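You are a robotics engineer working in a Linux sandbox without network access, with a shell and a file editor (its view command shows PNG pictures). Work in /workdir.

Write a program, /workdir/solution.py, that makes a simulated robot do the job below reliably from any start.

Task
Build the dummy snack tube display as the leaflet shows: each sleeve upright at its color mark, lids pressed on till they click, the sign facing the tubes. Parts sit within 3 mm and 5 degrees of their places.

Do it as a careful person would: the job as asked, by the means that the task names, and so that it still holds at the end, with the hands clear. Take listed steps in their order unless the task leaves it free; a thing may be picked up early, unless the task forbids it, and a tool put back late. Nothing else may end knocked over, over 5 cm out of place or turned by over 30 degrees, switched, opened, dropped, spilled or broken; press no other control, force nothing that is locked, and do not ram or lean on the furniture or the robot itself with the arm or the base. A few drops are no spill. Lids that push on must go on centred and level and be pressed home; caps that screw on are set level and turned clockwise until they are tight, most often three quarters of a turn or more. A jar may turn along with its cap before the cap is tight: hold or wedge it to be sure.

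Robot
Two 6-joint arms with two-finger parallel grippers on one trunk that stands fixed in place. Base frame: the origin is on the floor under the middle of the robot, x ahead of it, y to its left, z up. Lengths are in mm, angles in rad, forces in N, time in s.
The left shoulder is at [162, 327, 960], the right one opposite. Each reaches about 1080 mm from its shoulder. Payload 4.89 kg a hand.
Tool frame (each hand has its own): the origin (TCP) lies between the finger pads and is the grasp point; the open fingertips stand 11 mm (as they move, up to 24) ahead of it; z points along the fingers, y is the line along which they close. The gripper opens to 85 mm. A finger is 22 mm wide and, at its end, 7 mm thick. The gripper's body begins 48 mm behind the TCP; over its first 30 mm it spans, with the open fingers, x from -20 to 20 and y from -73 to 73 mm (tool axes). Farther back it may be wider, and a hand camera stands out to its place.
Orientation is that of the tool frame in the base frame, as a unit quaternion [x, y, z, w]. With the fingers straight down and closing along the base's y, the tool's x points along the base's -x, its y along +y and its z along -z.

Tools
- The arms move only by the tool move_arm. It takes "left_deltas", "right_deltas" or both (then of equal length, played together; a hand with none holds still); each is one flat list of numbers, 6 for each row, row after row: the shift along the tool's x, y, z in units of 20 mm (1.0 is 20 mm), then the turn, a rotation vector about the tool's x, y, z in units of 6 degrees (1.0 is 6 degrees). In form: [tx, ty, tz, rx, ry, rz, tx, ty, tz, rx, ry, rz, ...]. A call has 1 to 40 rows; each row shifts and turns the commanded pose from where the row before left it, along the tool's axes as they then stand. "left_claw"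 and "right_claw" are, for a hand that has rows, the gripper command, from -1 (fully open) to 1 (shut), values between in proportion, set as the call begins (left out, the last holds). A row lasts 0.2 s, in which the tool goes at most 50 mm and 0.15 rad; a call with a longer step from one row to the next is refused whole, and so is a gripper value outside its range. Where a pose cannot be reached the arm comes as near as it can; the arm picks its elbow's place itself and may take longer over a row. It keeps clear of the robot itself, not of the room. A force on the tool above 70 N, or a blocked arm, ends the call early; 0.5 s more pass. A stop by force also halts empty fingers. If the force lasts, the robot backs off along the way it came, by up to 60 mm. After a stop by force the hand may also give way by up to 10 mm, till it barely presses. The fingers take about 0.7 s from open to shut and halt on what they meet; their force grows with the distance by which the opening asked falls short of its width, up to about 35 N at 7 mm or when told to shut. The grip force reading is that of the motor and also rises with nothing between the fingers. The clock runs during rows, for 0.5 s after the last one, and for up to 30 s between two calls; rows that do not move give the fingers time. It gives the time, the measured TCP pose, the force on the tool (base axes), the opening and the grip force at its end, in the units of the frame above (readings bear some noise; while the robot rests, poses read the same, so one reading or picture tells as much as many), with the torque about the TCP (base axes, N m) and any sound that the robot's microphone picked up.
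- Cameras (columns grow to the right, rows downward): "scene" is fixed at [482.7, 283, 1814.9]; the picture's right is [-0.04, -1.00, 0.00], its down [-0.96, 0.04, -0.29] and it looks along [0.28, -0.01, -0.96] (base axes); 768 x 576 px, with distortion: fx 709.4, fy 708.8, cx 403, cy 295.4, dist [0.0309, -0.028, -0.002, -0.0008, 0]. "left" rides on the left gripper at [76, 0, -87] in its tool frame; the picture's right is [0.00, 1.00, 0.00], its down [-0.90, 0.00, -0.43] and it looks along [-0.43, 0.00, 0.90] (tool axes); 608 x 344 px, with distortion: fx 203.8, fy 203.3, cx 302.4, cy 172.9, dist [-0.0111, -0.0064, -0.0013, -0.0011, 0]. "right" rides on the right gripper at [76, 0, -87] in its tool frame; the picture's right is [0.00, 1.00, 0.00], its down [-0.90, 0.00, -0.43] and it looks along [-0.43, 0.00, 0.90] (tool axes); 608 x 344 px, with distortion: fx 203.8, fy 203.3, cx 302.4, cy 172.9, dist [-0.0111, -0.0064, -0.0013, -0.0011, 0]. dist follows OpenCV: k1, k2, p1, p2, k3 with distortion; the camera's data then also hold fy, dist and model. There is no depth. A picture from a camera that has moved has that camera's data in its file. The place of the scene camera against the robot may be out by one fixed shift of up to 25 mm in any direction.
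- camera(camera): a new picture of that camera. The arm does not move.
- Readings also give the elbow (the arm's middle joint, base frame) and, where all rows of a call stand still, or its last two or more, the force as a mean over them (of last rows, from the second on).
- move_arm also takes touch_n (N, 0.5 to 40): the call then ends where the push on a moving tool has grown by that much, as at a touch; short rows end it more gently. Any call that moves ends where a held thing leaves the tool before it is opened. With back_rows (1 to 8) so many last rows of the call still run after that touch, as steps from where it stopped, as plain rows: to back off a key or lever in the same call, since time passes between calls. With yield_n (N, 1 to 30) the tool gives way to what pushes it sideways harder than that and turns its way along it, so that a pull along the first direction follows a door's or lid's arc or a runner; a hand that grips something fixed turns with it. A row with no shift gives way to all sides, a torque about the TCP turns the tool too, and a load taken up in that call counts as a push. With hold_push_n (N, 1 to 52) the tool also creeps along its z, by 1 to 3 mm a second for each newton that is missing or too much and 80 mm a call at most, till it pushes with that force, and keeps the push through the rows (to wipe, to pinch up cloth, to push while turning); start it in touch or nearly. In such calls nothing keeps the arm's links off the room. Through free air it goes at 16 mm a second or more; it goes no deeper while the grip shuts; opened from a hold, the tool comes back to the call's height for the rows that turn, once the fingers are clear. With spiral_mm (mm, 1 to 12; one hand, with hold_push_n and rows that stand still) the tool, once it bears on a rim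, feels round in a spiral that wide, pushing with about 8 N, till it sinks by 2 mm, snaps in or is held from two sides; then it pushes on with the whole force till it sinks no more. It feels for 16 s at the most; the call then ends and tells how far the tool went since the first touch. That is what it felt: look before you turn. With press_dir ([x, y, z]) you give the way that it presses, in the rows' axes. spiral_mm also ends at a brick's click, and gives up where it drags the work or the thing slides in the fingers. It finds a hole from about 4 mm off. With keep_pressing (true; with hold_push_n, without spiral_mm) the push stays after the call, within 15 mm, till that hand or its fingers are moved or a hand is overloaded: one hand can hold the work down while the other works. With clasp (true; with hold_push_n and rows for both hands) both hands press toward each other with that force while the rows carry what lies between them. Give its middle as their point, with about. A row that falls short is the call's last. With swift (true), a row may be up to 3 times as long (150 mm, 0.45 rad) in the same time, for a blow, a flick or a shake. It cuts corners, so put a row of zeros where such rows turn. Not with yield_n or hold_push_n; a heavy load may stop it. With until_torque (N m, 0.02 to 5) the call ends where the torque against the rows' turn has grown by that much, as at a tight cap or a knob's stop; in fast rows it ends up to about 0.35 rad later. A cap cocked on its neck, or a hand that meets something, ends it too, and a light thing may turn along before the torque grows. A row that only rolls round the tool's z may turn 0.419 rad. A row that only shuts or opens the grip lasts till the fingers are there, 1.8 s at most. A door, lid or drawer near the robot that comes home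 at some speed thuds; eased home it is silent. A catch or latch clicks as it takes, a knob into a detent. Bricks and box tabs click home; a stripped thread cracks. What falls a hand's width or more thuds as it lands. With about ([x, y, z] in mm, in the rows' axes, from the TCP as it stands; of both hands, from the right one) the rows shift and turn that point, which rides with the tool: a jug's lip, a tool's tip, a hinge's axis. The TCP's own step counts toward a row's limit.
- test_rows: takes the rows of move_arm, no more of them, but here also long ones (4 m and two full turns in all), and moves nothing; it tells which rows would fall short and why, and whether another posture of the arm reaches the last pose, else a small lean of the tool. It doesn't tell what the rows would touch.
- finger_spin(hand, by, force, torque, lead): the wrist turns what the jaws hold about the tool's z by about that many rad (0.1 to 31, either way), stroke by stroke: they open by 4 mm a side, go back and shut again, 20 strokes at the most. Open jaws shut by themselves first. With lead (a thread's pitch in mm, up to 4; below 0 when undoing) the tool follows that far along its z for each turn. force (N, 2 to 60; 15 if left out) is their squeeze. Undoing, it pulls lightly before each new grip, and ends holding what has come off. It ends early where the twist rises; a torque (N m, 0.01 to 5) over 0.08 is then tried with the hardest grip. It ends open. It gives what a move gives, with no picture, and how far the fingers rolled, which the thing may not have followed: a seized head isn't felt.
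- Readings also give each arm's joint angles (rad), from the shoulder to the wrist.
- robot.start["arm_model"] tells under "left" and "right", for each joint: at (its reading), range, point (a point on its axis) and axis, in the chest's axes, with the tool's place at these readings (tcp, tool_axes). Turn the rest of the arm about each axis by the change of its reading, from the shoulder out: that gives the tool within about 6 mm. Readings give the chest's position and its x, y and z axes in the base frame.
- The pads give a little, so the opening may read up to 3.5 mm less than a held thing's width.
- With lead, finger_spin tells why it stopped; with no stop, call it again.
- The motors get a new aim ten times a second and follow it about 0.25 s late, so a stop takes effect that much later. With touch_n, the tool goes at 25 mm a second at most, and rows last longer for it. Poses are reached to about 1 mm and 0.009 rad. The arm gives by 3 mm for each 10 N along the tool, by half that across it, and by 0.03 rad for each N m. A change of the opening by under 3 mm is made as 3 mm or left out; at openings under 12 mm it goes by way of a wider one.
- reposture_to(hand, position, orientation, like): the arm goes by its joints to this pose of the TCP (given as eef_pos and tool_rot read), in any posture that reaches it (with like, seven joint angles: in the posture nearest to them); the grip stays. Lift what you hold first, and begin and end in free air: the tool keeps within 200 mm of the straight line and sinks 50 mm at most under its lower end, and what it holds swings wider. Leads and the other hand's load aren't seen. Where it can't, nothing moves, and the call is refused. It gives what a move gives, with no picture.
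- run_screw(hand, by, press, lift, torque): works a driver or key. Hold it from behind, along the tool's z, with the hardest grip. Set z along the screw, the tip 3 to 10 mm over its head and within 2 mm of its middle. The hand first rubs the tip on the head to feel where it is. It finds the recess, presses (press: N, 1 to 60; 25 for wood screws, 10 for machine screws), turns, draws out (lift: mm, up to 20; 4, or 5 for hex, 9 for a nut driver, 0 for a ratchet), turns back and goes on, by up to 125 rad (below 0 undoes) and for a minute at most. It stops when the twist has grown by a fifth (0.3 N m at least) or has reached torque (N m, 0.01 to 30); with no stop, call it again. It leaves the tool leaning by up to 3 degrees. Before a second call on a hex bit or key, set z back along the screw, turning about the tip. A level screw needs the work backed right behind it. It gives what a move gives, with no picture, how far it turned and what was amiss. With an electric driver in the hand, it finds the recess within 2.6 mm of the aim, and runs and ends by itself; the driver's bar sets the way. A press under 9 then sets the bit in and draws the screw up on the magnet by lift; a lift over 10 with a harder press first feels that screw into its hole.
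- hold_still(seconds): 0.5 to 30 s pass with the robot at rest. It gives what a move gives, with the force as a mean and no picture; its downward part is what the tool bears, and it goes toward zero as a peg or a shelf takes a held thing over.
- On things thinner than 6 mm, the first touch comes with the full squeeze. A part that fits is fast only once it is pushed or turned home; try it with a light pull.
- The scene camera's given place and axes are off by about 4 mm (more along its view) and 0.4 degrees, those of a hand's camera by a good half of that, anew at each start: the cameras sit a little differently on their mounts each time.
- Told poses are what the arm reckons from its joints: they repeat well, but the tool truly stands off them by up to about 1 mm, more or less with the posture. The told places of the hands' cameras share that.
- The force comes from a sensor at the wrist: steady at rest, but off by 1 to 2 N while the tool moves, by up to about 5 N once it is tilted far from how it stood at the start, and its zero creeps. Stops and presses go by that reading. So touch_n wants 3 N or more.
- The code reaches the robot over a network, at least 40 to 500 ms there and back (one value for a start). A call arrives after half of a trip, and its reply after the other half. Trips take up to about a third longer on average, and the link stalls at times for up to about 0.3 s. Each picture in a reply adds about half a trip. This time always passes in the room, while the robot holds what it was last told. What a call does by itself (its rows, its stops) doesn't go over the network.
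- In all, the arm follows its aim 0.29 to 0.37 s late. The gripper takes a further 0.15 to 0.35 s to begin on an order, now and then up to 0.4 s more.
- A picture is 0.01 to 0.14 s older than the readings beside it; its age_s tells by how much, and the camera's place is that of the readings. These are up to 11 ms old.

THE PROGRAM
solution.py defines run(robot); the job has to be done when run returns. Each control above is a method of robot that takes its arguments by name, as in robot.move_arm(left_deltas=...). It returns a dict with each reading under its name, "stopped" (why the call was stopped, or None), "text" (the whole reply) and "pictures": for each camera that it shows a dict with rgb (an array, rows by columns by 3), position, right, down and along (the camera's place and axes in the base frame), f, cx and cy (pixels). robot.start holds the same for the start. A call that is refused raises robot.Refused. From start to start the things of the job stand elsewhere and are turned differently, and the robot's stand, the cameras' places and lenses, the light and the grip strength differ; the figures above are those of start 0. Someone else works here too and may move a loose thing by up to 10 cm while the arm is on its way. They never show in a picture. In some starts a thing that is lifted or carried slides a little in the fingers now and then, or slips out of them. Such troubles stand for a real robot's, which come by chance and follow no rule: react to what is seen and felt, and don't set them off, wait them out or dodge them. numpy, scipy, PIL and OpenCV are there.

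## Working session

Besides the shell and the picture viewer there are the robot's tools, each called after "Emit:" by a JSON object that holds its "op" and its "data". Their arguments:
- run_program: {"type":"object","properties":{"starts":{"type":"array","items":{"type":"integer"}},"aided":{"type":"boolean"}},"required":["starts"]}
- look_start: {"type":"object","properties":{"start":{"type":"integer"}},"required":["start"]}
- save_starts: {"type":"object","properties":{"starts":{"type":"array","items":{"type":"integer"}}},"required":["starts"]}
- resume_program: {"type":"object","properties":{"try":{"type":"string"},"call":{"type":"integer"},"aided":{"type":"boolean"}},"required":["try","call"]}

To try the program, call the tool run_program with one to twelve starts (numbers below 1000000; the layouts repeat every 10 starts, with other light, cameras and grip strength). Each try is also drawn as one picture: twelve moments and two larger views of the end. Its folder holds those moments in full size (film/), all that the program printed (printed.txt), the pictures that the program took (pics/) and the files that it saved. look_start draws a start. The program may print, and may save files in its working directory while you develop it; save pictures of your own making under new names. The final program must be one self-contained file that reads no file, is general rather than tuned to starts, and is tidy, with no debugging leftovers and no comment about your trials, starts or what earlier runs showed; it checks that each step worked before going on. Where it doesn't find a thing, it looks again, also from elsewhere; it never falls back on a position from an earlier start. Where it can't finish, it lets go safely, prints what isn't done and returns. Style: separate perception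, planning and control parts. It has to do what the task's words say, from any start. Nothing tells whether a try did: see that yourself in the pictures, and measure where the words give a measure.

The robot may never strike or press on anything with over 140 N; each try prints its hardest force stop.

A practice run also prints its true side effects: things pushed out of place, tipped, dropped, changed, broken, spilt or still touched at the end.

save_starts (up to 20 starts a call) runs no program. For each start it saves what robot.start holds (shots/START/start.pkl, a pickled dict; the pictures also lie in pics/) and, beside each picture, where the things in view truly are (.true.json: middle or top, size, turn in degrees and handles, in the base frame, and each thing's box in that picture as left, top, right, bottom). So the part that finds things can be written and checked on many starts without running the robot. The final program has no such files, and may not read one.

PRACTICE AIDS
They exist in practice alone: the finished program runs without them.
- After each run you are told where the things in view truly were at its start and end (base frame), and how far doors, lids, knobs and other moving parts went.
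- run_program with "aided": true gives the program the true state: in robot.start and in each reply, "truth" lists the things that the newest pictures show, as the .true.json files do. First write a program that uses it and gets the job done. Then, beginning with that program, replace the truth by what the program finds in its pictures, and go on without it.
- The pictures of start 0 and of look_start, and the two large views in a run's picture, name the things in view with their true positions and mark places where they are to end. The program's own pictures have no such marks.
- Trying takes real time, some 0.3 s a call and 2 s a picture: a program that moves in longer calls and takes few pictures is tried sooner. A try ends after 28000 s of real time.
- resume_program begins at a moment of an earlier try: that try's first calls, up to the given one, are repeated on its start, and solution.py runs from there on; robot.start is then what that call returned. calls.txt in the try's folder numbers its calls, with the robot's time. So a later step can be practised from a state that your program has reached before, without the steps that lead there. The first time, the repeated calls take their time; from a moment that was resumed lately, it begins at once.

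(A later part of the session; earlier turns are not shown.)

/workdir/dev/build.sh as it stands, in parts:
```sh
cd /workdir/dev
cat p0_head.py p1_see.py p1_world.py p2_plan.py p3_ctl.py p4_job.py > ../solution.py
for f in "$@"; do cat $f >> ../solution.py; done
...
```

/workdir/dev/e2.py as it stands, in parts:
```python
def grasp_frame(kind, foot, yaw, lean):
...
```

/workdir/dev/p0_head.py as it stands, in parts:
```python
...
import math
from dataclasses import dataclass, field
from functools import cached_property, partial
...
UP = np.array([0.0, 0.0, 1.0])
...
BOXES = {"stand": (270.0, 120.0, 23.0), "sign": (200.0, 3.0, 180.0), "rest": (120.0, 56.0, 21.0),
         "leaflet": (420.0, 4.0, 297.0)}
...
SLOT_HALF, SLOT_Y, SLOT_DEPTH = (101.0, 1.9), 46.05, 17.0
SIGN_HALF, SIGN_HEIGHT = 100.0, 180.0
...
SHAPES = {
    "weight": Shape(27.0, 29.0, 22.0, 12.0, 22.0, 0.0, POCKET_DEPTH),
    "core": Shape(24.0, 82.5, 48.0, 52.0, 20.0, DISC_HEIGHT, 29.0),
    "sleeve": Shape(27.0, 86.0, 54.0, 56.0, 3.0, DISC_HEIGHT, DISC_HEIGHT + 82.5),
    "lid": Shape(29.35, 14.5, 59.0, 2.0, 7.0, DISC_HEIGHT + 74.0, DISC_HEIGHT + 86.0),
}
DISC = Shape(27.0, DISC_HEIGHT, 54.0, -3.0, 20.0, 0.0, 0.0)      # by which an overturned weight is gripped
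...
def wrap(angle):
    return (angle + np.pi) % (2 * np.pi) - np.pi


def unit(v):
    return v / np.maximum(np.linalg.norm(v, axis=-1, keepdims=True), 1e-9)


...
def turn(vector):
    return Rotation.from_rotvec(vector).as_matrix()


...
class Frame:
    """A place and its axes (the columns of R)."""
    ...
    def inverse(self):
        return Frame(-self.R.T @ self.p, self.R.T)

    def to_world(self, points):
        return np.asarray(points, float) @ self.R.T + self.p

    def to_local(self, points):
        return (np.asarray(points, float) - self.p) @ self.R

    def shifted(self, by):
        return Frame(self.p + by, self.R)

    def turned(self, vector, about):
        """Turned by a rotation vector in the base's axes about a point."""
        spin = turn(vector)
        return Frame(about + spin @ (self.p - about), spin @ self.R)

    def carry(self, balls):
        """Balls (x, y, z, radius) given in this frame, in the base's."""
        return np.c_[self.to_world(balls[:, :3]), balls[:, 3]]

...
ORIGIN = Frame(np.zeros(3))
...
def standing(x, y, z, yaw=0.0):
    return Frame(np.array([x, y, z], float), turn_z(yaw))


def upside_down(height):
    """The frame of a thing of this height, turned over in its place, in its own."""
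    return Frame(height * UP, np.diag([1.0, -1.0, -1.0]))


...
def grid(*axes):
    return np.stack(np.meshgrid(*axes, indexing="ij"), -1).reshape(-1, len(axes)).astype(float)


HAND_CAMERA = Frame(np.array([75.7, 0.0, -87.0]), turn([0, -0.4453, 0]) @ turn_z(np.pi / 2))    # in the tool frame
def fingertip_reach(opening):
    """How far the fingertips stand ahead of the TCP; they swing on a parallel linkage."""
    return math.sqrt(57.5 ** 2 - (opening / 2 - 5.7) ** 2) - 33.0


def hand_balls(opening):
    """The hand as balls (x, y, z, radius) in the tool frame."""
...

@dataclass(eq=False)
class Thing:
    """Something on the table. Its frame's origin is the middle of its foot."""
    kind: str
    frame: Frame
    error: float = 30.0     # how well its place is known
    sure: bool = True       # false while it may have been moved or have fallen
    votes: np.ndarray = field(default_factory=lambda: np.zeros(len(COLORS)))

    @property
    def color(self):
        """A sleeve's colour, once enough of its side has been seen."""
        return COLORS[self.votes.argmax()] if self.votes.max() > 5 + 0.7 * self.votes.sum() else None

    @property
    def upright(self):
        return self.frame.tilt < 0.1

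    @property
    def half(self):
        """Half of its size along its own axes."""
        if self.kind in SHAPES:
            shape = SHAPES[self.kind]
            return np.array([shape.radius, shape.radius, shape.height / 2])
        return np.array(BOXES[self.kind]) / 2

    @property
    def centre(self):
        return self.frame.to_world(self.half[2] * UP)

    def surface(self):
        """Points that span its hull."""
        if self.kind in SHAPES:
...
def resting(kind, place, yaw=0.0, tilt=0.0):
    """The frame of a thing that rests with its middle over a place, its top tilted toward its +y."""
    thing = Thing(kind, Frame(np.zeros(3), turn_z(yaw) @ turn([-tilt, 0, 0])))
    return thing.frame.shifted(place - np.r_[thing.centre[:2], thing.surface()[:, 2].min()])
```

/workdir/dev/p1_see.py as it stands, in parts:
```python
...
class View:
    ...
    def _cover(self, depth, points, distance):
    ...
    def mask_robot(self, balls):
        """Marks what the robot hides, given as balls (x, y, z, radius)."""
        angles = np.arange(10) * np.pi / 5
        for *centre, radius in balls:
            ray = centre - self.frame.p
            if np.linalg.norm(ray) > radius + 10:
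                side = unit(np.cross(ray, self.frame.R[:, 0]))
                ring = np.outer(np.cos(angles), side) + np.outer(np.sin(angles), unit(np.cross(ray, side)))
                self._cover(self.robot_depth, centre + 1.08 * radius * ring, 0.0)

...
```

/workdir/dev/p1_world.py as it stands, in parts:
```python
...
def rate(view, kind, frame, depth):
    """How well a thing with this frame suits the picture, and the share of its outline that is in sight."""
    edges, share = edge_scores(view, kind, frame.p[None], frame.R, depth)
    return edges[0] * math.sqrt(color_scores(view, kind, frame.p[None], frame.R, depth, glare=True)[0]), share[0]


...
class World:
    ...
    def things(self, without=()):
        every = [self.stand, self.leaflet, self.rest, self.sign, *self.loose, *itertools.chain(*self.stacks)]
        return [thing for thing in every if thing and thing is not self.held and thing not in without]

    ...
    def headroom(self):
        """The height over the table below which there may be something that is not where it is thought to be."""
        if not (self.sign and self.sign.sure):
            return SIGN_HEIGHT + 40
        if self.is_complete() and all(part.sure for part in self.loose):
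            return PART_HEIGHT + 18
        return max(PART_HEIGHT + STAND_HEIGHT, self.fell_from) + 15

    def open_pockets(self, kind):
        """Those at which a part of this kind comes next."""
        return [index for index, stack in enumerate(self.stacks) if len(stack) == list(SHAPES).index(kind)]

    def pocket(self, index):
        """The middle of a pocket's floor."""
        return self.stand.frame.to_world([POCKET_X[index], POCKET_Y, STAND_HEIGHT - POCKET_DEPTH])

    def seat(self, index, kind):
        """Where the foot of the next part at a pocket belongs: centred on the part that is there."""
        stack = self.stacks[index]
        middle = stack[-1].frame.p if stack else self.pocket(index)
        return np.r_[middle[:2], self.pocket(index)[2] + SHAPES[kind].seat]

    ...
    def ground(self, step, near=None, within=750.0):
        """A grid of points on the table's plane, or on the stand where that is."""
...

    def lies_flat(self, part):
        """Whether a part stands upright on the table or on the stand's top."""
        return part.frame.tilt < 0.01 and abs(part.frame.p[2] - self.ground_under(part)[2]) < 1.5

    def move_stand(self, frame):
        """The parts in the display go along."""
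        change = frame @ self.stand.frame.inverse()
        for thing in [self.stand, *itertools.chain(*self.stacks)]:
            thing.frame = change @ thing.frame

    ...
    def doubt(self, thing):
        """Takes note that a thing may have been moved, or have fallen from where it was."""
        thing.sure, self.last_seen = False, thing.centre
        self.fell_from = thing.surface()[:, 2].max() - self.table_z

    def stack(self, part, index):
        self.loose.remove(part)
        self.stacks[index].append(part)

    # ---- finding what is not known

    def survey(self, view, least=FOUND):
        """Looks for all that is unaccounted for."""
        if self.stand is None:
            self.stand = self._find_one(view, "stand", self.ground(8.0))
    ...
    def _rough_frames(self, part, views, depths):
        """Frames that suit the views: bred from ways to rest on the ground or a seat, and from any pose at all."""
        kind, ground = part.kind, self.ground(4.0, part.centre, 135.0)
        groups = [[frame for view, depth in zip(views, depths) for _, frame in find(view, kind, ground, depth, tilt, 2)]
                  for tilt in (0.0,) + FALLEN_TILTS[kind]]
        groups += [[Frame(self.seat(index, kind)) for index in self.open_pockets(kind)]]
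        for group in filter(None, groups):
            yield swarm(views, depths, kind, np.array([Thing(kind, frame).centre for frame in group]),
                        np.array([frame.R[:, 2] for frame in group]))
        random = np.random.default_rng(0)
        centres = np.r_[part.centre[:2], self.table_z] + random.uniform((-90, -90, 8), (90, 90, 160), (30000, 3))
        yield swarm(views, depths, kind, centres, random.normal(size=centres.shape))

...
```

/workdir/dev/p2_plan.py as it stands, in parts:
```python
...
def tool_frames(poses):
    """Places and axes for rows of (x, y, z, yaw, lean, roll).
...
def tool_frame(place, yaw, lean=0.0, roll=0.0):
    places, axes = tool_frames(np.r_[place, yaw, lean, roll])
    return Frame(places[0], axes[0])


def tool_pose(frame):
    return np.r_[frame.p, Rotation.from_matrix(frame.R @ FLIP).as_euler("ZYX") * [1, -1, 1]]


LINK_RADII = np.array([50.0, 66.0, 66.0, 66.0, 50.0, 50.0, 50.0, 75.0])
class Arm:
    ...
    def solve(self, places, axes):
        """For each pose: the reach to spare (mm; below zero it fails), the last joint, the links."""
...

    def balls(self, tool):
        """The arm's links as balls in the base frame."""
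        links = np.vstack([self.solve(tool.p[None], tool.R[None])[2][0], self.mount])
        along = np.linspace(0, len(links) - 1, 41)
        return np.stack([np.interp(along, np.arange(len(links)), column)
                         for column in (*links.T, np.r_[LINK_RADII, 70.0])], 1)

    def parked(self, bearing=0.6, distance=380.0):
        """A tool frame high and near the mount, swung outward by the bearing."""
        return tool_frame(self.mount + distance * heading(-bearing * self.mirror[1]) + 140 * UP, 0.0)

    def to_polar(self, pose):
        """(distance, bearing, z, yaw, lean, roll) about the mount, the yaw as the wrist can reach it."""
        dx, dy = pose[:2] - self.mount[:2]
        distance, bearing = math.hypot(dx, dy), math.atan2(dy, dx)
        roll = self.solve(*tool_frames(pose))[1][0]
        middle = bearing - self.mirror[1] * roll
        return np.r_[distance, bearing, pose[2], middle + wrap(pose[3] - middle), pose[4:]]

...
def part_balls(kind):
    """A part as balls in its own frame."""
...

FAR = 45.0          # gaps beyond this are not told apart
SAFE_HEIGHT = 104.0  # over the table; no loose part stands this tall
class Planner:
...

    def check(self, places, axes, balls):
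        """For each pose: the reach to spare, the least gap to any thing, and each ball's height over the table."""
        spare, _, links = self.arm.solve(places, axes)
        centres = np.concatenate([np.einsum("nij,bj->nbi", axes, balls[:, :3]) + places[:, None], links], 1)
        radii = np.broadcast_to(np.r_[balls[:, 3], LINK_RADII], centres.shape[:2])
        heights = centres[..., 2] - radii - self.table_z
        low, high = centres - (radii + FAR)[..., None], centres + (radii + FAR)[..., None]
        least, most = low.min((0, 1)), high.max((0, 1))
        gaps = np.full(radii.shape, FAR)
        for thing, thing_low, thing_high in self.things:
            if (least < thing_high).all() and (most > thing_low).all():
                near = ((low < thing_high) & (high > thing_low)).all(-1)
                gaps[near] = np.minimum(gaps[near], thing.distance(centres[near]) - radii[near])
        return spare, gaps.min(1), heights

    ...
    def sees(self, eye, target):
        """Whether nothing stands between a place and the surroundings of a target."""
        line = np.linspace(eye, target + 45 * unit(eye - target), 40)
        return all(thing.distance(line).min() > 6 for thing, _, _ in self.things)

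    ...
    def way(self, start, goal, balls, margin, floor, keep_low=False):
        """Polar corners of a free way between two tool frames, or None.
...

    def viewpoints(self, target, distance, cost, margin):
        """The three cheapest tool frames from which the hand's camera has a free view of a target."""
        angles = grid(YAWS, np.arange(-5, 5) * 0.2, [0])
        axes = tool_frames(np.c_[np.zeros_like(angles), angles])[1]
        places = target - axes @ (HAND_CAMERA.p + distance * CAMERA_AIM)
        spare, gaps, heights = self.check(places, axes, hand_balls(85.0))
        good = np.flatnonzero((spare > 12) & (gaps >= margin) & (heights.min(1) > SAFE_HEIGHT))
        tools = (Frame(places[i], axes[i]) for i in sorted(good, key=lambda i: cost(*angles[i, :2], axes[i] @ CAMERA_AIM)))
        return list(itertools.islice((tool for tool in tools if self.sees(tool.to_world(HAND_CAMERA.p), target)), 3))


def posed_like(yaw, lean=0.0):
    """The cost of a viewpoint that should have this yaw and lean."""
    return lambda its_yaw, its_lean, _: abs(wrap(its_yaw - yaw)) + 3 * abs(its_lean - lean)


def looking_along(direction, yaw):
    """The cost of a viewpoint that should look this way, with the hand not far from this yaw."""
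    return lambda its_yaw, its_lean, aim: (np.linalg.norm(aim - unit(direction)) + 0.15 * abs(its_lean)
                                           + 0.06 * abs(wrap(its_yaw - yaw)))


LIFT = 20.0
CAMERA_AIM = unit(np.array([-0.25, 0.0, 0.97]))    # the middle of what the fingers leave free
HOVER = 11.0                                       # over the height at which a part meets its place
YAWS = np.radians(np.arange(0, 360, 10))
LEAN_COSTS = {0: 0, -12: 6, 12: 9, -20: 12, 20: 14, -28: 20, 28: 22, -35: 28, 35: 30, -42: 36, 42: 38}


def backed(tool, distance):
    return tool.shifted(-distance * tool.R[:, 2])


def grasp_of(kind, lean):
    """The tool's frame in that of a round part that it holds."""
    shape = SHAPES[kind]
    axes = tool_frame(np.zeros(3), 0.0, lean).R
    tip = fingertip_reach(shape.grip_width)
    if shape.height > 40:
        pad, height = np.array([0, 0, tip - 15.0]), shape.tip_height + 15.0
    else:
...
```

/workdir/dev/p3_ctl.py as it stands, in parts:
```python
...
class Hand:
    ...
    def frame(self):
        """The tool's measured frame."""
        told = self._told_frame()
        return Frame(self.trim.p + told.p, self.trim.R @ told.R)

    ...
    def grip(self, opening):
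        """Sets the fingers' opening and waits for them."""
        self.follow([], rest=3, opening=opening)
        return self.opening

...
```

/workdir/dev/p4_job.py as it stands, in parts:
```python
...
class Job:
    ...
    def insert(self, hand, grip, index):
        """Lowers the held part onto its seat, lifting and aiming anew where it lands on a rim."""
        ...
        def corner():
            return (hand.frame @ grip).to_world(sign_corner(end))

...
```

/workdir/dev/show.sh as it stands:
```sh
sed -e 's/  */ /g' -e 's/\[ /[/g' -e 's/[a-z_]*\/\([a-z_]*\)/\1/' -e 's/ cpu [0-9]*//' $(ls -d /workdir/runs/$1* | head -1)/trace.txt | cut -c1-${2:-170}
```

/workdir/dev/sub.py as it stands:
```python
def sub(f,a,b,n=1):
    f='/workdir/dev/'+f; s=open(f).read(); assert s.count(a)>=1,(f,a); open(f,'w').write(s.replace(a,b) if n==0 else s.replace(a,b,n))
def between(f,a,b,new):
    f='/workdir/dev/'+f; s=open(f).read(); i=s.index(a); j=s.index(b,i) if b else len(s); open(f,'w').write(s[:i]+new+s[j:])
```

```bash
cd /workdir/dev && cat > /tmp/edit1.py <<'EOF'
import sys; sys.path.insert(0,'/workdir/dev')
from sub import *
sub('p1_see.py', '''                self._cover(self.robot_depth, centre + 1.08 * radius * ring, 0.0)''',
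'''                self._cover(self.robot_depth, centre + 1.08 * radius * ring, np.linalg.norm(ray) - radius - 80)''')
between('p1_world.py', '    def lies_flat', '    def move_stand', '''    def stands_free(self, part):
        """Whether a part stands upright on the table."""
        return part.frame.tilt < 0.01 and abs(part.frame.p[2] - self.table_z) < 1.5

''')
sub('p1_world.py', '''        self.stacks[index].append(part)

''', '''        self.stacks[index].append(part)

    def unstack(self, index):
        self.loose.append(self.stacks[index].pop())
        self.doubt(self.loose[-1])

''')
between('p2_plan.py', 'FAR = 45.0', '    def check(', '''@dataclass(eq=False)
class Body:
    """Balls (x, y, z, radius) in the base frame that are in an arm's way."""
    balls: np.ndarray

    def surface(self):
        return np.r_[self.balls[:, :3] - self.balls[:, 3:], self.balls[:, :3] + self.balls[:, 3:]]

    def distance(self, points):
        return (cdist(points, self.balls[:, :3]) - self.balls[:, 3]).min(1) - 10.0


FAR = 45.0          # gaps beyond this are not told apart
YAWS = np.radians(np.arange(0, 360, 10))
CAMERA_AIM = unit(np.array([-0.25, 0.0, 0.97]))     # the middle of what the fingers leave free


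class Planner:
    """Checks poses and finds ways for one arm among obstacles. From a step's third attempt on, its choices vary."""

    def __init__(self, arm, world, obstacles, attempt=0):
        self.arm, self.world, self.attempt = arm, world, attempt
        self.obstacles = {thing: (thing.surface().min(0), thing.surface().max(0)) for thing in obstacles}
        self.random = np.random.default_rng(attempt)

    def without(self, *things):
        return Planner(self.arm, self.world, [thing for thing in self.obstacles if thing not in things], self.attempt)

    def whim(self, count):
        return np.clip(self.attempt - 1, 0, 3) * self.random.random(count)

''')
sub('p2_plan.py', 'radii - self.table_z', 'radii - self.world.table_z')
sub('p2_plan.py', 'for thing, thing_low, thing_high in self.things:', 'for thing, (thing_low, thing_high) in self.obstacles.items():')
sub('p2_plan.py', 'for thing, _, _ in self.things)', 'for thing in self.obstacles)')
sub('p2_plan.py', '''        random = np.random.default_rng(0)
        top =''', '''        random = np.random.default_rng(self.attempt)
        top =''')
sub('p2_plan.py', '''    def parked(self''', '''    def body(self, tool, opening):
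        """The arm and its hand as balls in the base frame."""
        links = np.vstack([self.solve(tool.p[None], tool.R[None])[2][0], self.mount])
        along = np.linspace(0, len(links) - 1, 41)
        columns = [np.interp(along, np.arange(len(links)), column) for column in (*links.T, np.r_[LINK_RADII, 70.0])]
        return np.vstack([np.stack(columns, 1), tool.carry(hand_balls(opening))])

    def parked(self''')
between('p2_plan.py', '    def balls(self, tool)', '    def body(self', '')
between('p2_plan.py', '    def viewpoints(', None, '''    def viewpoints(self, target, distance, cost, margin):
        """The three cheapest tool frames from which the hand's camera has a free view of a target."""
        angles = grid(YAWS, np.arange(-5, 5) * 0.2, [0])
        axes = tool_frames(np.c_[np.zeros_like(angles), angles])[1]
        places = target - axes @ (HAND_CAMERA.p + distance * CAMERA_AIM)
        spare, gaps, heights = self.check(places, axes, hand_balls(85.0))
        good = np.flatnonzero((spare > 12) & (gaps >= margin) & (heights.min(1) > self.world.headroom()))
        costs = [cost(*angles[i, :2], axes[i] @ CAMERA_AIM) for i in good] + 0.3 * self.whim(len(good))
        tools = (Frame(places[i], axes[i]) for i in good[costs.argsort()])
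        return list(itertools.islice((tool for tool in tools if self.sees(tool.to_world(HAND_CAMERA.p), target)), 3))

    def costs(self, choices, balls, least_gap):
        """What each choice of tool frames costs for being tight or far; infinite where it can't be done."""
        costs = np.full(len(choices), np.inf)
        downward = [i for i, (tool, *_) in enumerate(choices) if tool.R[2, 2] < -0.2 and abs(tool.R[2, 1]) < 0.5]
        if downward:
            spare, gaps = self.rate([choices[i] for i in downward], balls)
            tightness = 2.0 * np.maximum(least_gap + 9 - gaps, 0) + 0.3 * (FAR - gaps) + 0.8 * np.maximum(14 - spare, 0)
            costs[downward] = np.where((spare > 1) & (gaps > least_gap), tightness, np.inf)
        return costs + 12 * self.whim(len(costs))


def posed_like(yaw, lean=0.0):
    """The cost of a viewpoint that should have this yaw and lean."""
    return lambda its_yaw, its_lean, _: abs(wrap(its_yaw - yaw)) + 3 * abs(its_lean - lean)


def looking_along(yaw, *directions):
    """The cost of a viewpoint that should look one of these ways, with the hand not far from this yaw."""
    return lambda its_yaw, its_lean, aim: (np.linalg.norm(aim - unit(np.array(directions)), axis=1).min()
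                                           + 0.15 * abs(its_lean) + 0.06 * abs(wrap(its_yaw - yaw)))


def search_targets(world):
    """Places for a hand's camera to look at, each with a turn of the hand: first where a thing was last seen."""
    middle = world.stand.frame.p
    first = middle if world.last_seen is None else np.r_[world.last_seen[:2], world.table_z]
    others = sorted(middle + grid((-110, 130), (-480, -240, 0, 240, 480), [0]), key=lambda p: np.linalg.norm(p - first))
    return [(first, 0.0), (first, 1.2), (first, -1.2)] + [(place, 0.0) for place in others]


# ---- moving things

LIFT = 20.0
HOVER = 11.0        # over the height at which a thing meets its place
LEAN_COSTS = {0: 0, -12: 6, 12: 9, -20: 12, 20: 14, -28: 20, 28: 22, -35: 28, 35: 30, -42: 36, 42: 38}
STEEP_LEAN_COSTS = {-50: 40, 50: 41, -58: 43, 58: 44, -65: 46, 65: 47, -72: 49, 72: 50, -80: 52, 80: 53}


@dataclass
class Grasp:
    """The tool's frame in that of a thing, the width that the fingers meet there and their squeeze."""
    frame: Frame
    width: float
    squeeze: float
    cost: float = 0.0


@dataclass
class Move:
    """How one hand takes a thing, and the tool's frame once the thing is over its goal."""
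    thing: Thing
    grasp: Grasp
    opening: float
    hover: Frame
    cost: float

    @property
    def pick(self):
        return self.thing.frame @ self.grasp.frame


def backed(tool, distance):
    return tool.shifted(-distance * tool.R[:, 2])


def look_pose(world, pick):
    """Back from a grasp, and up, until the fingers are over all loose parts."""
    height = world.table_z + world.headroom() + 24
    pose = backed(pick, np.clip((height - pick.p[2]) / max(-pick.R[2, 2], 0.1), 55.0, 170.0))
    return pose.shifted(max(height - pose.p[2], 0) * UP)


def lift_pose(arm, pick, height):
    """Straight up from a grasp, or back along the fingers where the arm doesn't reach that."""
    above = pick.shifted(height * UP)
    return above if arm.solve(above.p[None], above.R[None])[0][0] > 2 else backed(pick, height / max(-pick.R[2, 2], 0.3))


def clear_height(world, thing):
    """How far a thing has to go up to be free of what it stands on, in or around."""
    under = [other for other in itertools.chain(*world.stacks) if np.linalg.norm((other.centre - thing.centre)[:2]) < 25]
    if thing.kind == "sign":
        under = [other for other in (world.rest, world.stand) if other and other.distance(thing.frame.p) < 10]
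    return max([LIFT] + [other.surface()[:, 2].max() - thing.surface()[:, 2].min() + 9 for other in under])


def carrying_way(planner, thing, grasp, start, goal, margin=11.0):
    balls = np.vstack([hand_balls(grasp.width), grasp.frame.inverse().carry(part_balls(thing.kind))])
    return planner.way(start, goal, balls, margin, 16.0, keep_low=True)


def first_with_way(planner, moves):
    """The cheapest of the moves whose thing can be carried."""
    for move in sorted(moves, key=lambda move: move.cost)[:8]:
        lift = lift_pose(planner.arm, move.pick, clear_height(planner.world, move.thing))
        if carrying_way(planner, move.thing, move.grasp, lift, move.hover, 14.0):
            return move
    return None


def round_grasp(shape, degrees, cost, end=ORIGIN):
    """A grip across a round part, closing along its y and leaning against its axis."""
    lean = math.radians(degrees)
    axes, tip = tool_frame(np.zeros(3), 0.0, lean).R, fingertip_reach(shape.grip_width)
    if shape.height > 40:
        pad, height = np.array([0, 0, tip - 15.0]), shape.tip_height + 15.0
    else:
        pad = np.array([np.clip(13.0 * lean, -9.5, 9.5), 0, tip])
        height = shape.tip_height + (11 - abs(pad[0])) * abs(math.sin(lean))
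    return Grasp(end @ Frame(height * UP - axes @ pad, axes), shape.grip_width, shape.squeeze, cost)


def seating_grasps(kind):
    return [round_grasp(SHAPES[kind], *pair) for pair in LEAN_COSTS.items()]


def all_grasps(kind):
    """Also steep ones, and those from the foot's side."""
    foot = DISC if kind == "weight" else SHAPES[kind]
    return [round_grasp(shape, degrees, cost, end) for degrees, cost in {**LEAN_COSTS, **STEEP_LEAN_COSTS}.items()
            for shape, end in ((SHAPES[kind], ORIGIN), (foot, upside_down(foot.height)))]


def giving_costs(planner, grasp, goals, drop):
    """The tool's frames over some goals of a part, and what it costs to let go of the part at each."""
    tools = [goal @ grasp.frame for goal in goals]
    choices = [[tool, tool.shifted((drop + HOVER) * UP), backed(tool, 25), backed(tool, 60)] for tool in tools]
    return [choice[1] for choice in choices], planner.costs(choices, hand_balls(grasp.width + 12), 2.0)


def turning_costs(arm, starts, ends):
    yaws = [np.array([arm.to_polar(tool_pose(tool))[3] for tool in tools]) for tools in (starts, ends)]
    return 3.0 * np.abs(yaws[0][:, None] - yaws[1])


def plan_move(planner, part, grasps, goals, drop=0.0, beneath=()):
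    """A move that brings a round part to one of some frames, which it meets the drop's height before it is there."""
    arm, world, planner = planner.arm, planner.world, planner.without(part)
    at_goal, rise, moves = planner.without(*beneath), clear_height(world, part), []
    for grasp in grasps:
        spun = [standing(0, 0, 0, yaw) @ grasp.frame for yaw in YAWS]
        picks = [part.frame @ frame for frame in spun]
        choices = [[pick, backed(pick, 20), backed(pick, 45), look_pose(world, pick), lift_pose(arm, pick, rise)]
                   for pick in picks]
        openings = (min(grasp.width + 24, 85), grasp.width + 10)
        taking = np.array([planner.costs(choices, hand_balls(opening), 3.0) + extra
                           for opening, extra in zip(openings, (0, 12))])
        if np.isinf(taking).all():
            continue
        taking += [20.0 * (not planner.sees(pick.to_world(HAND_CAMERA.p), part.centre)) + 60 * abs(pick.R[2, 1])
                   for pick in picks]
        hovers, giving = giving_costs(at_goal, grasp, goals, drop)
        costs = grasp.cost + taking.min(0)[:, None] + giving + turning_costs(arm, picks, hovers)
        for _ in range(2):
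            i, j = np.unravel_index(costs.argmin(), costs.shape)
            if np.isfinite(costs[i, j]):
                moves.append(Move(part, replace(grasp, frame=spun[i]), openings[taking[:, i].argmin()], hovers[j], costs[i, j]))
                costs[np.abs(wrap(YAWS - YAWS[i])) < 0.6] = np.inf
        if moves and min(move.cost for move in moves) < grasp.cost + 25:
            move = first_with_way(planner, moves)
            if move:
                return move
            moves = []
    return first_with_way(planner, moves)


def pairings(world, kind):
    """The (part, pocket)s that may come next, those with short ways first."""
    pairs = [(part, index) for part in world.loose for index in world.open_pockets(kind)
             if part.kind == kind and (kind != "sleeve" or part.color == world.marks[index])]
    along = world.stand.frame.R[:, 0]
    return sorted(pairs, key=lambda pair: world.stand.distance(pair[0].centre) + 40 * (pair[1] != 1)
                  + 0.3 * abs((pair[0].centre - world.pocket(pair[1])) @ along))


def plan_seating(planner, kind):
    """The pocket that gets a part of this kind next and the move that brings it there, or None."""
    world, shape = planner.world, SHAPES[kind]
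    for part, index in pairings(world, kind):
        goals = [standing(*world.seat(index, kind), yaw) for yaw in YAWS]
        move = plan_move(planner, part, seating_grasps(kind), goals, shape.entry - shape.seat, world.stacks[index])
        if move:
            return index, move
    return None


def free_places(world, thing, arms, least_room=56.0):
    """Places on the table with room for a thing, well within some arms' reach, the nearest first."""
    hull = cv2.convexHull(np.array(world.trodden, np.float32)[:, :2])
    places = np.array([p for p in world.ground(25.0) if cv2.pointPolygonTest(hull, (p[0], p[1]), False) >= 0])
    places[:, 2] = world.table_z
    room = np.min([other.distance(places + z * UP) for other in world.things([thing]) for z in (8, 80)], axis=0)
    far = np.max([np.linalg.norm((places - arm.mount)[:, :2], axis=1) for arm in arms], axis=0)
    costs = np.linalg.norm(places - thing.centre, axis=1) + 4 * np.maximum(120 - room, 0) + 3 * np.maximum(far - 760, 0)
    costs[(room < least_room) | (far > 920)] = np.inf
    chosen = []
    while len(chosen) < 5 and np.isfinite(costs.min()):
        chosen.append(places[costs.argmin()])
        costs[np.linalg.norm(places - chosen[-1], axis=1) < 80] = np.inf
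    return chosen


def table_goals(world, part, arms):
    """Lists of frames in which to leave a part on the table for the first of the arms, the best first.

    Where a flat part can't be set upright, it is left tilted so that it falls upright. A tall one
    is laid down with its top toward the arm, from where the next move sets it upright.
    """
    places, tall = free_places(world, part, arms), SHAPES[part.kind].height > 40
    for tilt, place in itertools.product(np.radians((0, 20, 90) if tall else (0, 30, 45, 60)), places):
        toward = math.atan2(*(arms[0].mount - place)[1::-1]) - np.pi / 2
        yaws = toward + (np.linspace(-0.6, 0.6, 5) if tilt > 1.5 else YAWS[::2] if tilt else YAWS)
        yield [resting(part.kind, place, yaw, tilt) @ standing(0, 0, 0, spin)
               for yaw in yaws for spin in ((np.pi / 2, -np.pi / 2) if tilt else (0.0,))]


def plan_relocation(planner, part, main_arm):
    """A move that leaves a part where the main arm has it easier, or None."""
    grasps = [grasp for grasp in all_grasps(part.kind) if np.isfinite(planner.without(part).costs(
        [[part.frame @ standing(0, 0, 0, yaw) @ grasp.frame] for yaw in YAWS], hand_balls(grasp.width + 10), 3.0)).any()]
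    moves = (plan_move(planner, part, grasps, goals) for goals in table_goals(planner.world, part, (main_arm, planner.arm)))
    return next(filter(None, moves), None)


def plan_setting_down(planner, part, grasp, start):
    """The tool's frame over a free place for the part that it holds, or None."""
    closing = grasp.frame.R[:, 1]
    square = replace(grasp, frame=standing(0, 0, 0, math.atan2(closing[0], closing[1])) @ grasp.frame)
    for goals in table_goals(planner.world, part, (planner.arm,)):
        hovers, costs = giving_costs(planner, square, goals, 0.0)
        costs += 5 * turning_costs(planner.arm, [start], hovers)[0]
        if np.isfinite(costs.min()) and carrying_way(planner, part, grasp, start, hovers[costs.argmin()]):
            return hovers[costs.argmin()]
    return None


def plan_press(planner, top):
    """The frame of the shut hand whose fingertips touch the middle of a lid's top, or None."""
    best = (np.inf, None)
    for degrees in (0, -10, 10, -20, 20, -30, 30):
        lean = math.radians(degrees)
        tip = np.array([11.0 * np.sign(lean), 0.0, fingertip_reach(0.0)])
        tools = [tool_frame(np.zeros(3), yaw, lean) for yaw in YAWS]
        tools = [tool.shifted(top - tool.R @ tip) for tool in tools]
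        costs = planner.costs([[tool.shifted(10 * UP), tool.shifted(40 * UP)] for tool in tools], hand_balls(0.0), 4.0)
        rolls = planner.arm.solve(np.array([tool.p for tool in tools]), np.array([tool.R for tool in tools]))[1]
        costs += abs(degrees) + np.abs(rolls)
        if costs.min() < best[0]:
            best = (costs.min(), tools[costs.argmin()])
    return best[1]


# ---- moving the sign

SIGN_TILT = math.radians(5)     # within its plane, so that one corner finds the slot first
SIGN_INSET = 6.0                # of that corner from its place along the slot
SIGN_OPENING = 40.0
PAD = np.array([0.0, 0.0, 9.0])     # the middle of the shut pads, in the tool frame


def sign_grasps():
    """Grips of the top edge near one of its ends."""
    grasps, sign, balls = [], Thing("sign", ORIGIN), hand_balls(3.0)
    for end, offset, facing, degrees in itertools.product((-1, 1), (70, 86, 50, 25), (1, -1), range(-60, 61, 10)):
        tool = tool_frame(np.zeros(3), 0.0 if end * facing > 0 else np.pi, math.radians(degrees))
        tool = tool.shifted(np.array([end * offset, 0, SIGN_HEIGHT - 17]) - tool.R @ PAD)
        body = tool.carry(balls[balls[:, 2] < -55])
        if (sign.distance(body[:, :3]) - body[:, 3]).min() > 8:
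            cost = 0.4 * abs(degrees) + 0.3 * abs(offset - 70) + 8 * (facing < 0)
            grasps.append(Grasp(tool, BOXES["sign"][1], BOXES["sign"][1], cost))
    return grasps


def between_pads(grip):
    """The sign's frame in the tool's, once the fingers have pressed it flat between them."""
    normal = grip.R[:, 1]
    flat = turn(np.cross(normal, [0, np.sign(normal[1]), 0])) @ grip.R
    return Frame(PAD - flat @ (grip.to_local(PAD) * [1, 0, 1]), flat)


def near_corner(grasp_frame):
    """The sign's lower corner at the end at which it is gripped, in its own frame."""
    return np.array([math.copysign(SIGN_HALF, grasp_frame.to_world(PAD)[0]), 0.0, 0.0])


def sign_entry(slot, corner, height):
    """The sign's frame, tilted, with a corner over the slot at a height above the stand."""
    end = np.sign(corner[0])
    return slot.turned(end * SIGN_TILT * slot.R[:, 1], slot.to_world(corner)).shifted(
        (SLOT_DEPTH + height) * UP - end * SIGN_INSET * slot.R[:, 0])


def sign_taking_costs(planner, frame, grasps, rise):
    picks = [frame @ grasp.frame for grasp in grasps]
    choices = [[pick, backed(pick, 50), lift_pose(planner.arm, pick, rise)] for pick in picks]
    return planner.costs(choices, hand_balls(SIGN_OPENING), 6.0) + [grasp.cost for grasp in grasps]


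def slotting_costs(planner, grasps):
    """The tool's frames over the slot, and what it costs to put the sign into it, for each grasp."""
    slot = planner.world.slot()
    choices = [[slot @ grasp.frame, backed(slot @ grasp.frame, 50), slot.shifted(12 * UP) @ grasp.frame,
                sign_entry(slot, near_corner(grasp.frame), HOVER) @ grasp.frame] for grasp in grasps]
    return [choice[-1] for choice in choices], planner.costs(choices, hand_balls(30.0), 5.0)


def plan_sign(planner):
    """A move that takes the upright sign from where it is to over the slot, or None."""
    sign, grasps = planner.world.sign, sign_grasps()
    planner = planner.without(sign)
    alone = planner.without(*(body for body in planner.obstacles if isinstance(body, Body)))
    hovers, costs = slotting_costs(alone, grasps)
    costs += sign_taking_costs(planner, sign.frame, grasps, clear_height(planner.world, sign))
    return first_with_way(alone, [Move(sign, grasp, SIGN_OPENING, hover, cost)
                                  for grasp, hover, cost in zip(grasps, hovers, costs) if np.isfinite(cost)])


def plan_handover(giver, taker):
    """The giver's move that brings the sign to where the taker can grip its other end, or None."""
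    world, grasps = giver.world, np.array([grasp for grasp in sign_grasps() if abs(grasp.frame.to_world(PAD)[0]) > 60])
    sign, giver, taker = world.sign, giver.without(world.sign), taker.without(world.sign)
    first_costs = sign_taking_costs(giver, sign.frame, grasps, clear_height(world, sign))
    last_costs = slotting_costs(taker, grasps)[1]
    firsts, lasts = grasps[np.isfinite(first_costs)], grasps[np.isfinite(last_costs)]
    same_end = np.outer(*([near_corner(grasp.frame)[0] for grasp in some] for some in (firsts, lasts))) > 0
    moves = []
    for place, yaw in itertools.product(free_places(world, sign, (giver.arm, taker.arm), 30.0), YAWS[::2]):
        meeting = standing(*place + 25 * UP, yaw)
        room = min(thing.distance(meeting.carry(part_balls("sign"))[:, :3]).min() for thing in world.things([sign]))
        if room < 25 or same_end.all():
            continue
        giving = sign_taking_costs(giver, meeting, firsts, 0.0) + first_costs[np.isfinite(first_costs)]
        taking = sign_taking_costs(taker, meeting, lasts, LIFT) + last_costs[np.isfinite(last_costs)]
        costs = np.where(same_end, np.inf, giving[:, None] + taking) + max(70 - room, 0)
        for i, j in zip(*np.unravel_index(np.argsort(costs, None)[:min(np.isfinite(costs).sum(), 30)], costs.shape)):
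            hover, other = meeting @ firsts[i].frame, taker.arm.body(meeting @ lasts[j].frame, SIGN_OPENING)
            if (Body(giver.arm.body(hover, SIGN_OPENING)).distance(other[:, :3]) - other[:, 3]).min() > 35:
                moves.append(Move(sign, firsts[i], SIGN_OPENING, hover, costs[i, j]))
                break
    return first_with_way(giver, moves)


def plan_steadying(planner):
    """A grasp with which the open fingers can stand astride the sign in its slot, or None."""
    grasps = [grasp for grasp in sign_grasps() if abs(grasp.frame.to_world(PAD)[0]) < 60]
    costs = sign_taking_costs(planner.without(planner.world.sign), planner.world.slot(), grasps, 0.0)
    return grasps[costs.argmin()] if np.isfinite(costs.min()) else None
''')
sub('p0_head.py','from dataclasses import dataclass, field','from dataclasses import dataclass, field, replace')
EOF
python3 /tmp/edit1.py && sh show.sh 017_start25 200 | sed -n '/step 16\|the sign/,$p' | tail -50
```

```text
 # 93 left take_sign
 true sign [825. -119. 835.] in slot [-237.4 330.6 88.2] yaw -164.0 tilt 2 [745.0, 925.0]
 measure_sign True [823.5 -121.1 835.3] yaw -164.7 tilt 1.8 err[-1.5 -2.1 0.3] tilt 2
 . 520.0 take_sign l n4 touch=6 p[755. -142.5 916.7] e[-0.1 -0.1 -0.4] r[0 1 -1] F[0.5 -0.5 0.3] T[6 9 2] w40.0 
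 # 94 left take_sign
 true sign [825. -119. 835.] in slot [-237.4 330.6 88.2] yaw -164.0 tilt 2 [745.0, 925.0]
 . 521.8 take_sign l n2 p[755.3 -142.4 917.2] e[0.3 0. 0.2] r[0 -1 -2] F[0.3 -0.2 0.4] T[1 5 0] w40.0 
 . 523.9 take_sign l n3 open=0 p[755.2 -142.4 917.1] e[0.2 0. 0.1] r[3 -2 -2] F[0.3 0. 0.3] T[5 7 4] w3.0 
 # 95 left take_sign
 true sign [825. -119. 835.] in slot [-237.4 330.6 88.2] yaw -164.0 tilt 2 [745.0, 925.0]
 . 526.8 carry l n4 p[755.2 -142.2 941.5] e[-0.5 0.3 -0.4] r[-1 3 -3] F[0.5 0.5 -1.2] T[-7 11 -2] w3.0 
 . 535.7 carry l n40 p[760.9 167.4 933.4] e[30.5 -162.5 -15.1] r[22 2 -1475] F[-1.1 0.4 -0.7] T[-3 -16 4] w3.0 
 . 541.0 carry l n22 p[731.6 330.4 947.3] e[1.2 0.5 -1.2] r[-6 3 -5] F[0.4 0. -0.5] T[2 14 -2] w3.0 
 # 96 left insert_sign
 true sign [798. 289. 872.] in slot [1.7 -1.1 125.2] yaw 148.0 tilt 5 [774.0, 971.0]
 measure_stand True [823.3 326.3 741.1] 148.15 err[-0.7 -0.7 1.6] tilt 0
 . 543.1 insert_sign l n4 p[731.8 330.2 941. ] e[0.2 -0.1 0.4] r[-8 1 -5] F[-0.5 -0.3 0. ] T[7 3 2] w3.0 
 # 97 left insert_sign
 true sign [798. 289. 866.] in slot [1.8 -1. 118.9] yaw 148.0 tilt 5 [768.0, 964.0]
 measure_stand True [823.8 326.1 741.3] 148.10 err[-0.2 -0.9 1.8] tilt 0
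 . 546.4 insert_sign l n10 touch=3 p[731.8 330.3 930.1] e[0.1 0.1 -0.6] r[-4 2 -4] F[-0.6 0.3 -0.1] T[0 1 0] w3.0 
 # 98 left insert_sign
 true sign [798. 290. 855.] in slot [2.8 -1.8 107.7] yaw 148.0 tilt 5 [757.0, 953.0]
 . 548.4 insert_sign l n3 touch=3 p[727. 333.8 930.7] e[0.1 0.4 -0.2] r[-4 2 -3] F[0.4 -0.3 -0.8] T[2 13 -2] w3.0 
 . 551.1 insert_sign l n9 touch=3 p[739.6 325.3 929. ] e[-0.2 -0.1 -0. ] r[0 -1 0] F[-0.1 0.5 -0.7] T[-6 4 0] w3.0 
 # 99 left insert_sign
 true sign [801. 288. 847.] in slot [-0.8 -1.6 99.7] yaw 148.0 tilt 0 [757.0, 937.0]
 . 554.2 insert_sign l n7 touch=4 p[739.7 325.6 917.2] e[0. 0.2 1.2] r[-3 -1 -1] F[-0.6 -0.5 1. ] T[3 -1 4] w3.0 TOUCH 
 # 100 left insert_sign
 true sign [801. 288. 836.] in slot [-0.8 -1.6 88.7] yaw 148.0 tilt 0 [746.0, 926.0]
 . 556.7 add_sign l n3 open=6 p[739.4 325.6 917.4] e[0. 0.1 -0.1] r[-5 -1 0] F[-0.8 -0.2 0.5] T[2 -7 2] w5.9 
 . 558.5 add_sign l n3 open=24 p[739.4 325.6 917.4] e[0. 0.1 -0.1] r[-5 -1 0] F[-0.4 -0.2 0.6] T[3 -3 2] w24.1 
 # 101 left add_sign
 true sign [802. 291. 836.] in slot [-0.1 -4.7 88.7] yaw 148.0 tilt 3 [746.0, 926.0]
 . 561.1 back_off l n6 p[732.4 329.9 966.9] e[0.2 -0.4 0.2] r[-3 -1 0] F[-0.4 0.1 -0.3] T[-2 -3 -1] w24.1 
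 # 102 left add_sign
 true sign [802. 291. 836.] in slot [-0.1 -4.7 88.7] yaw 148.0 tilt 3 [746.0, 926.0]
 . 570.3 look_at l n39 p[811.2 358.5 1016. ] e[-0.9 -0.1 0.1] r[2 0 2] F[-1.4 0.7 0.4] T[-8 -14 8] w24.1 
 # 103 left look_at
 true sign [802. 291. 836.] in slot [-0.1 -4.7 88.7] yaw 148.0 tilt 3 [746.0, 926.0]
 . 573.7 look_at l n10 p[830.2 305.1 1027. ] e[0.2 0.2 0.4] r[-1 1 -5] F[-0.4 0.4 0.2] T[-10 -6 2] w24.1 
 # 104 left look_at
 true sign [802. 291. 836.] in slot [-0.1 -4.7 88.7] yaw 148.0 tilt 3 [746.0, 926.0]
 measure_sign False [799.5 287.3 836. ] yaw 147.9 tilt 0.3 err[-2.5 -3.7 0. ] tilt 3
 . 577.5 look_at l n12 p[729. 165. 968.1] e[0.2 0.2 -0.6] r[1 -2 0] F[1.7 -0.6 -0.2] T[8 12 17] w24.1 
 # 105 left look_at
 true sign [802. 291. 836.] in slot [-0.1 -4.7 88.7] yaw 148.0 tilt 3 [746.0, 926.0]
 measure_sign True [801.1 288.3 836.9] yaw 148.0 tilt 4.1 err[-0.9 -2.7 0.9] tilt 3
--- step 18 call 267: None
 . 583.6 park l n23 open=85 p[374. 634. 1100.5] e[0.4 -0.5 0.5] r[6 1 -1] F[0.3 0.1 0.2] w85.1 
```

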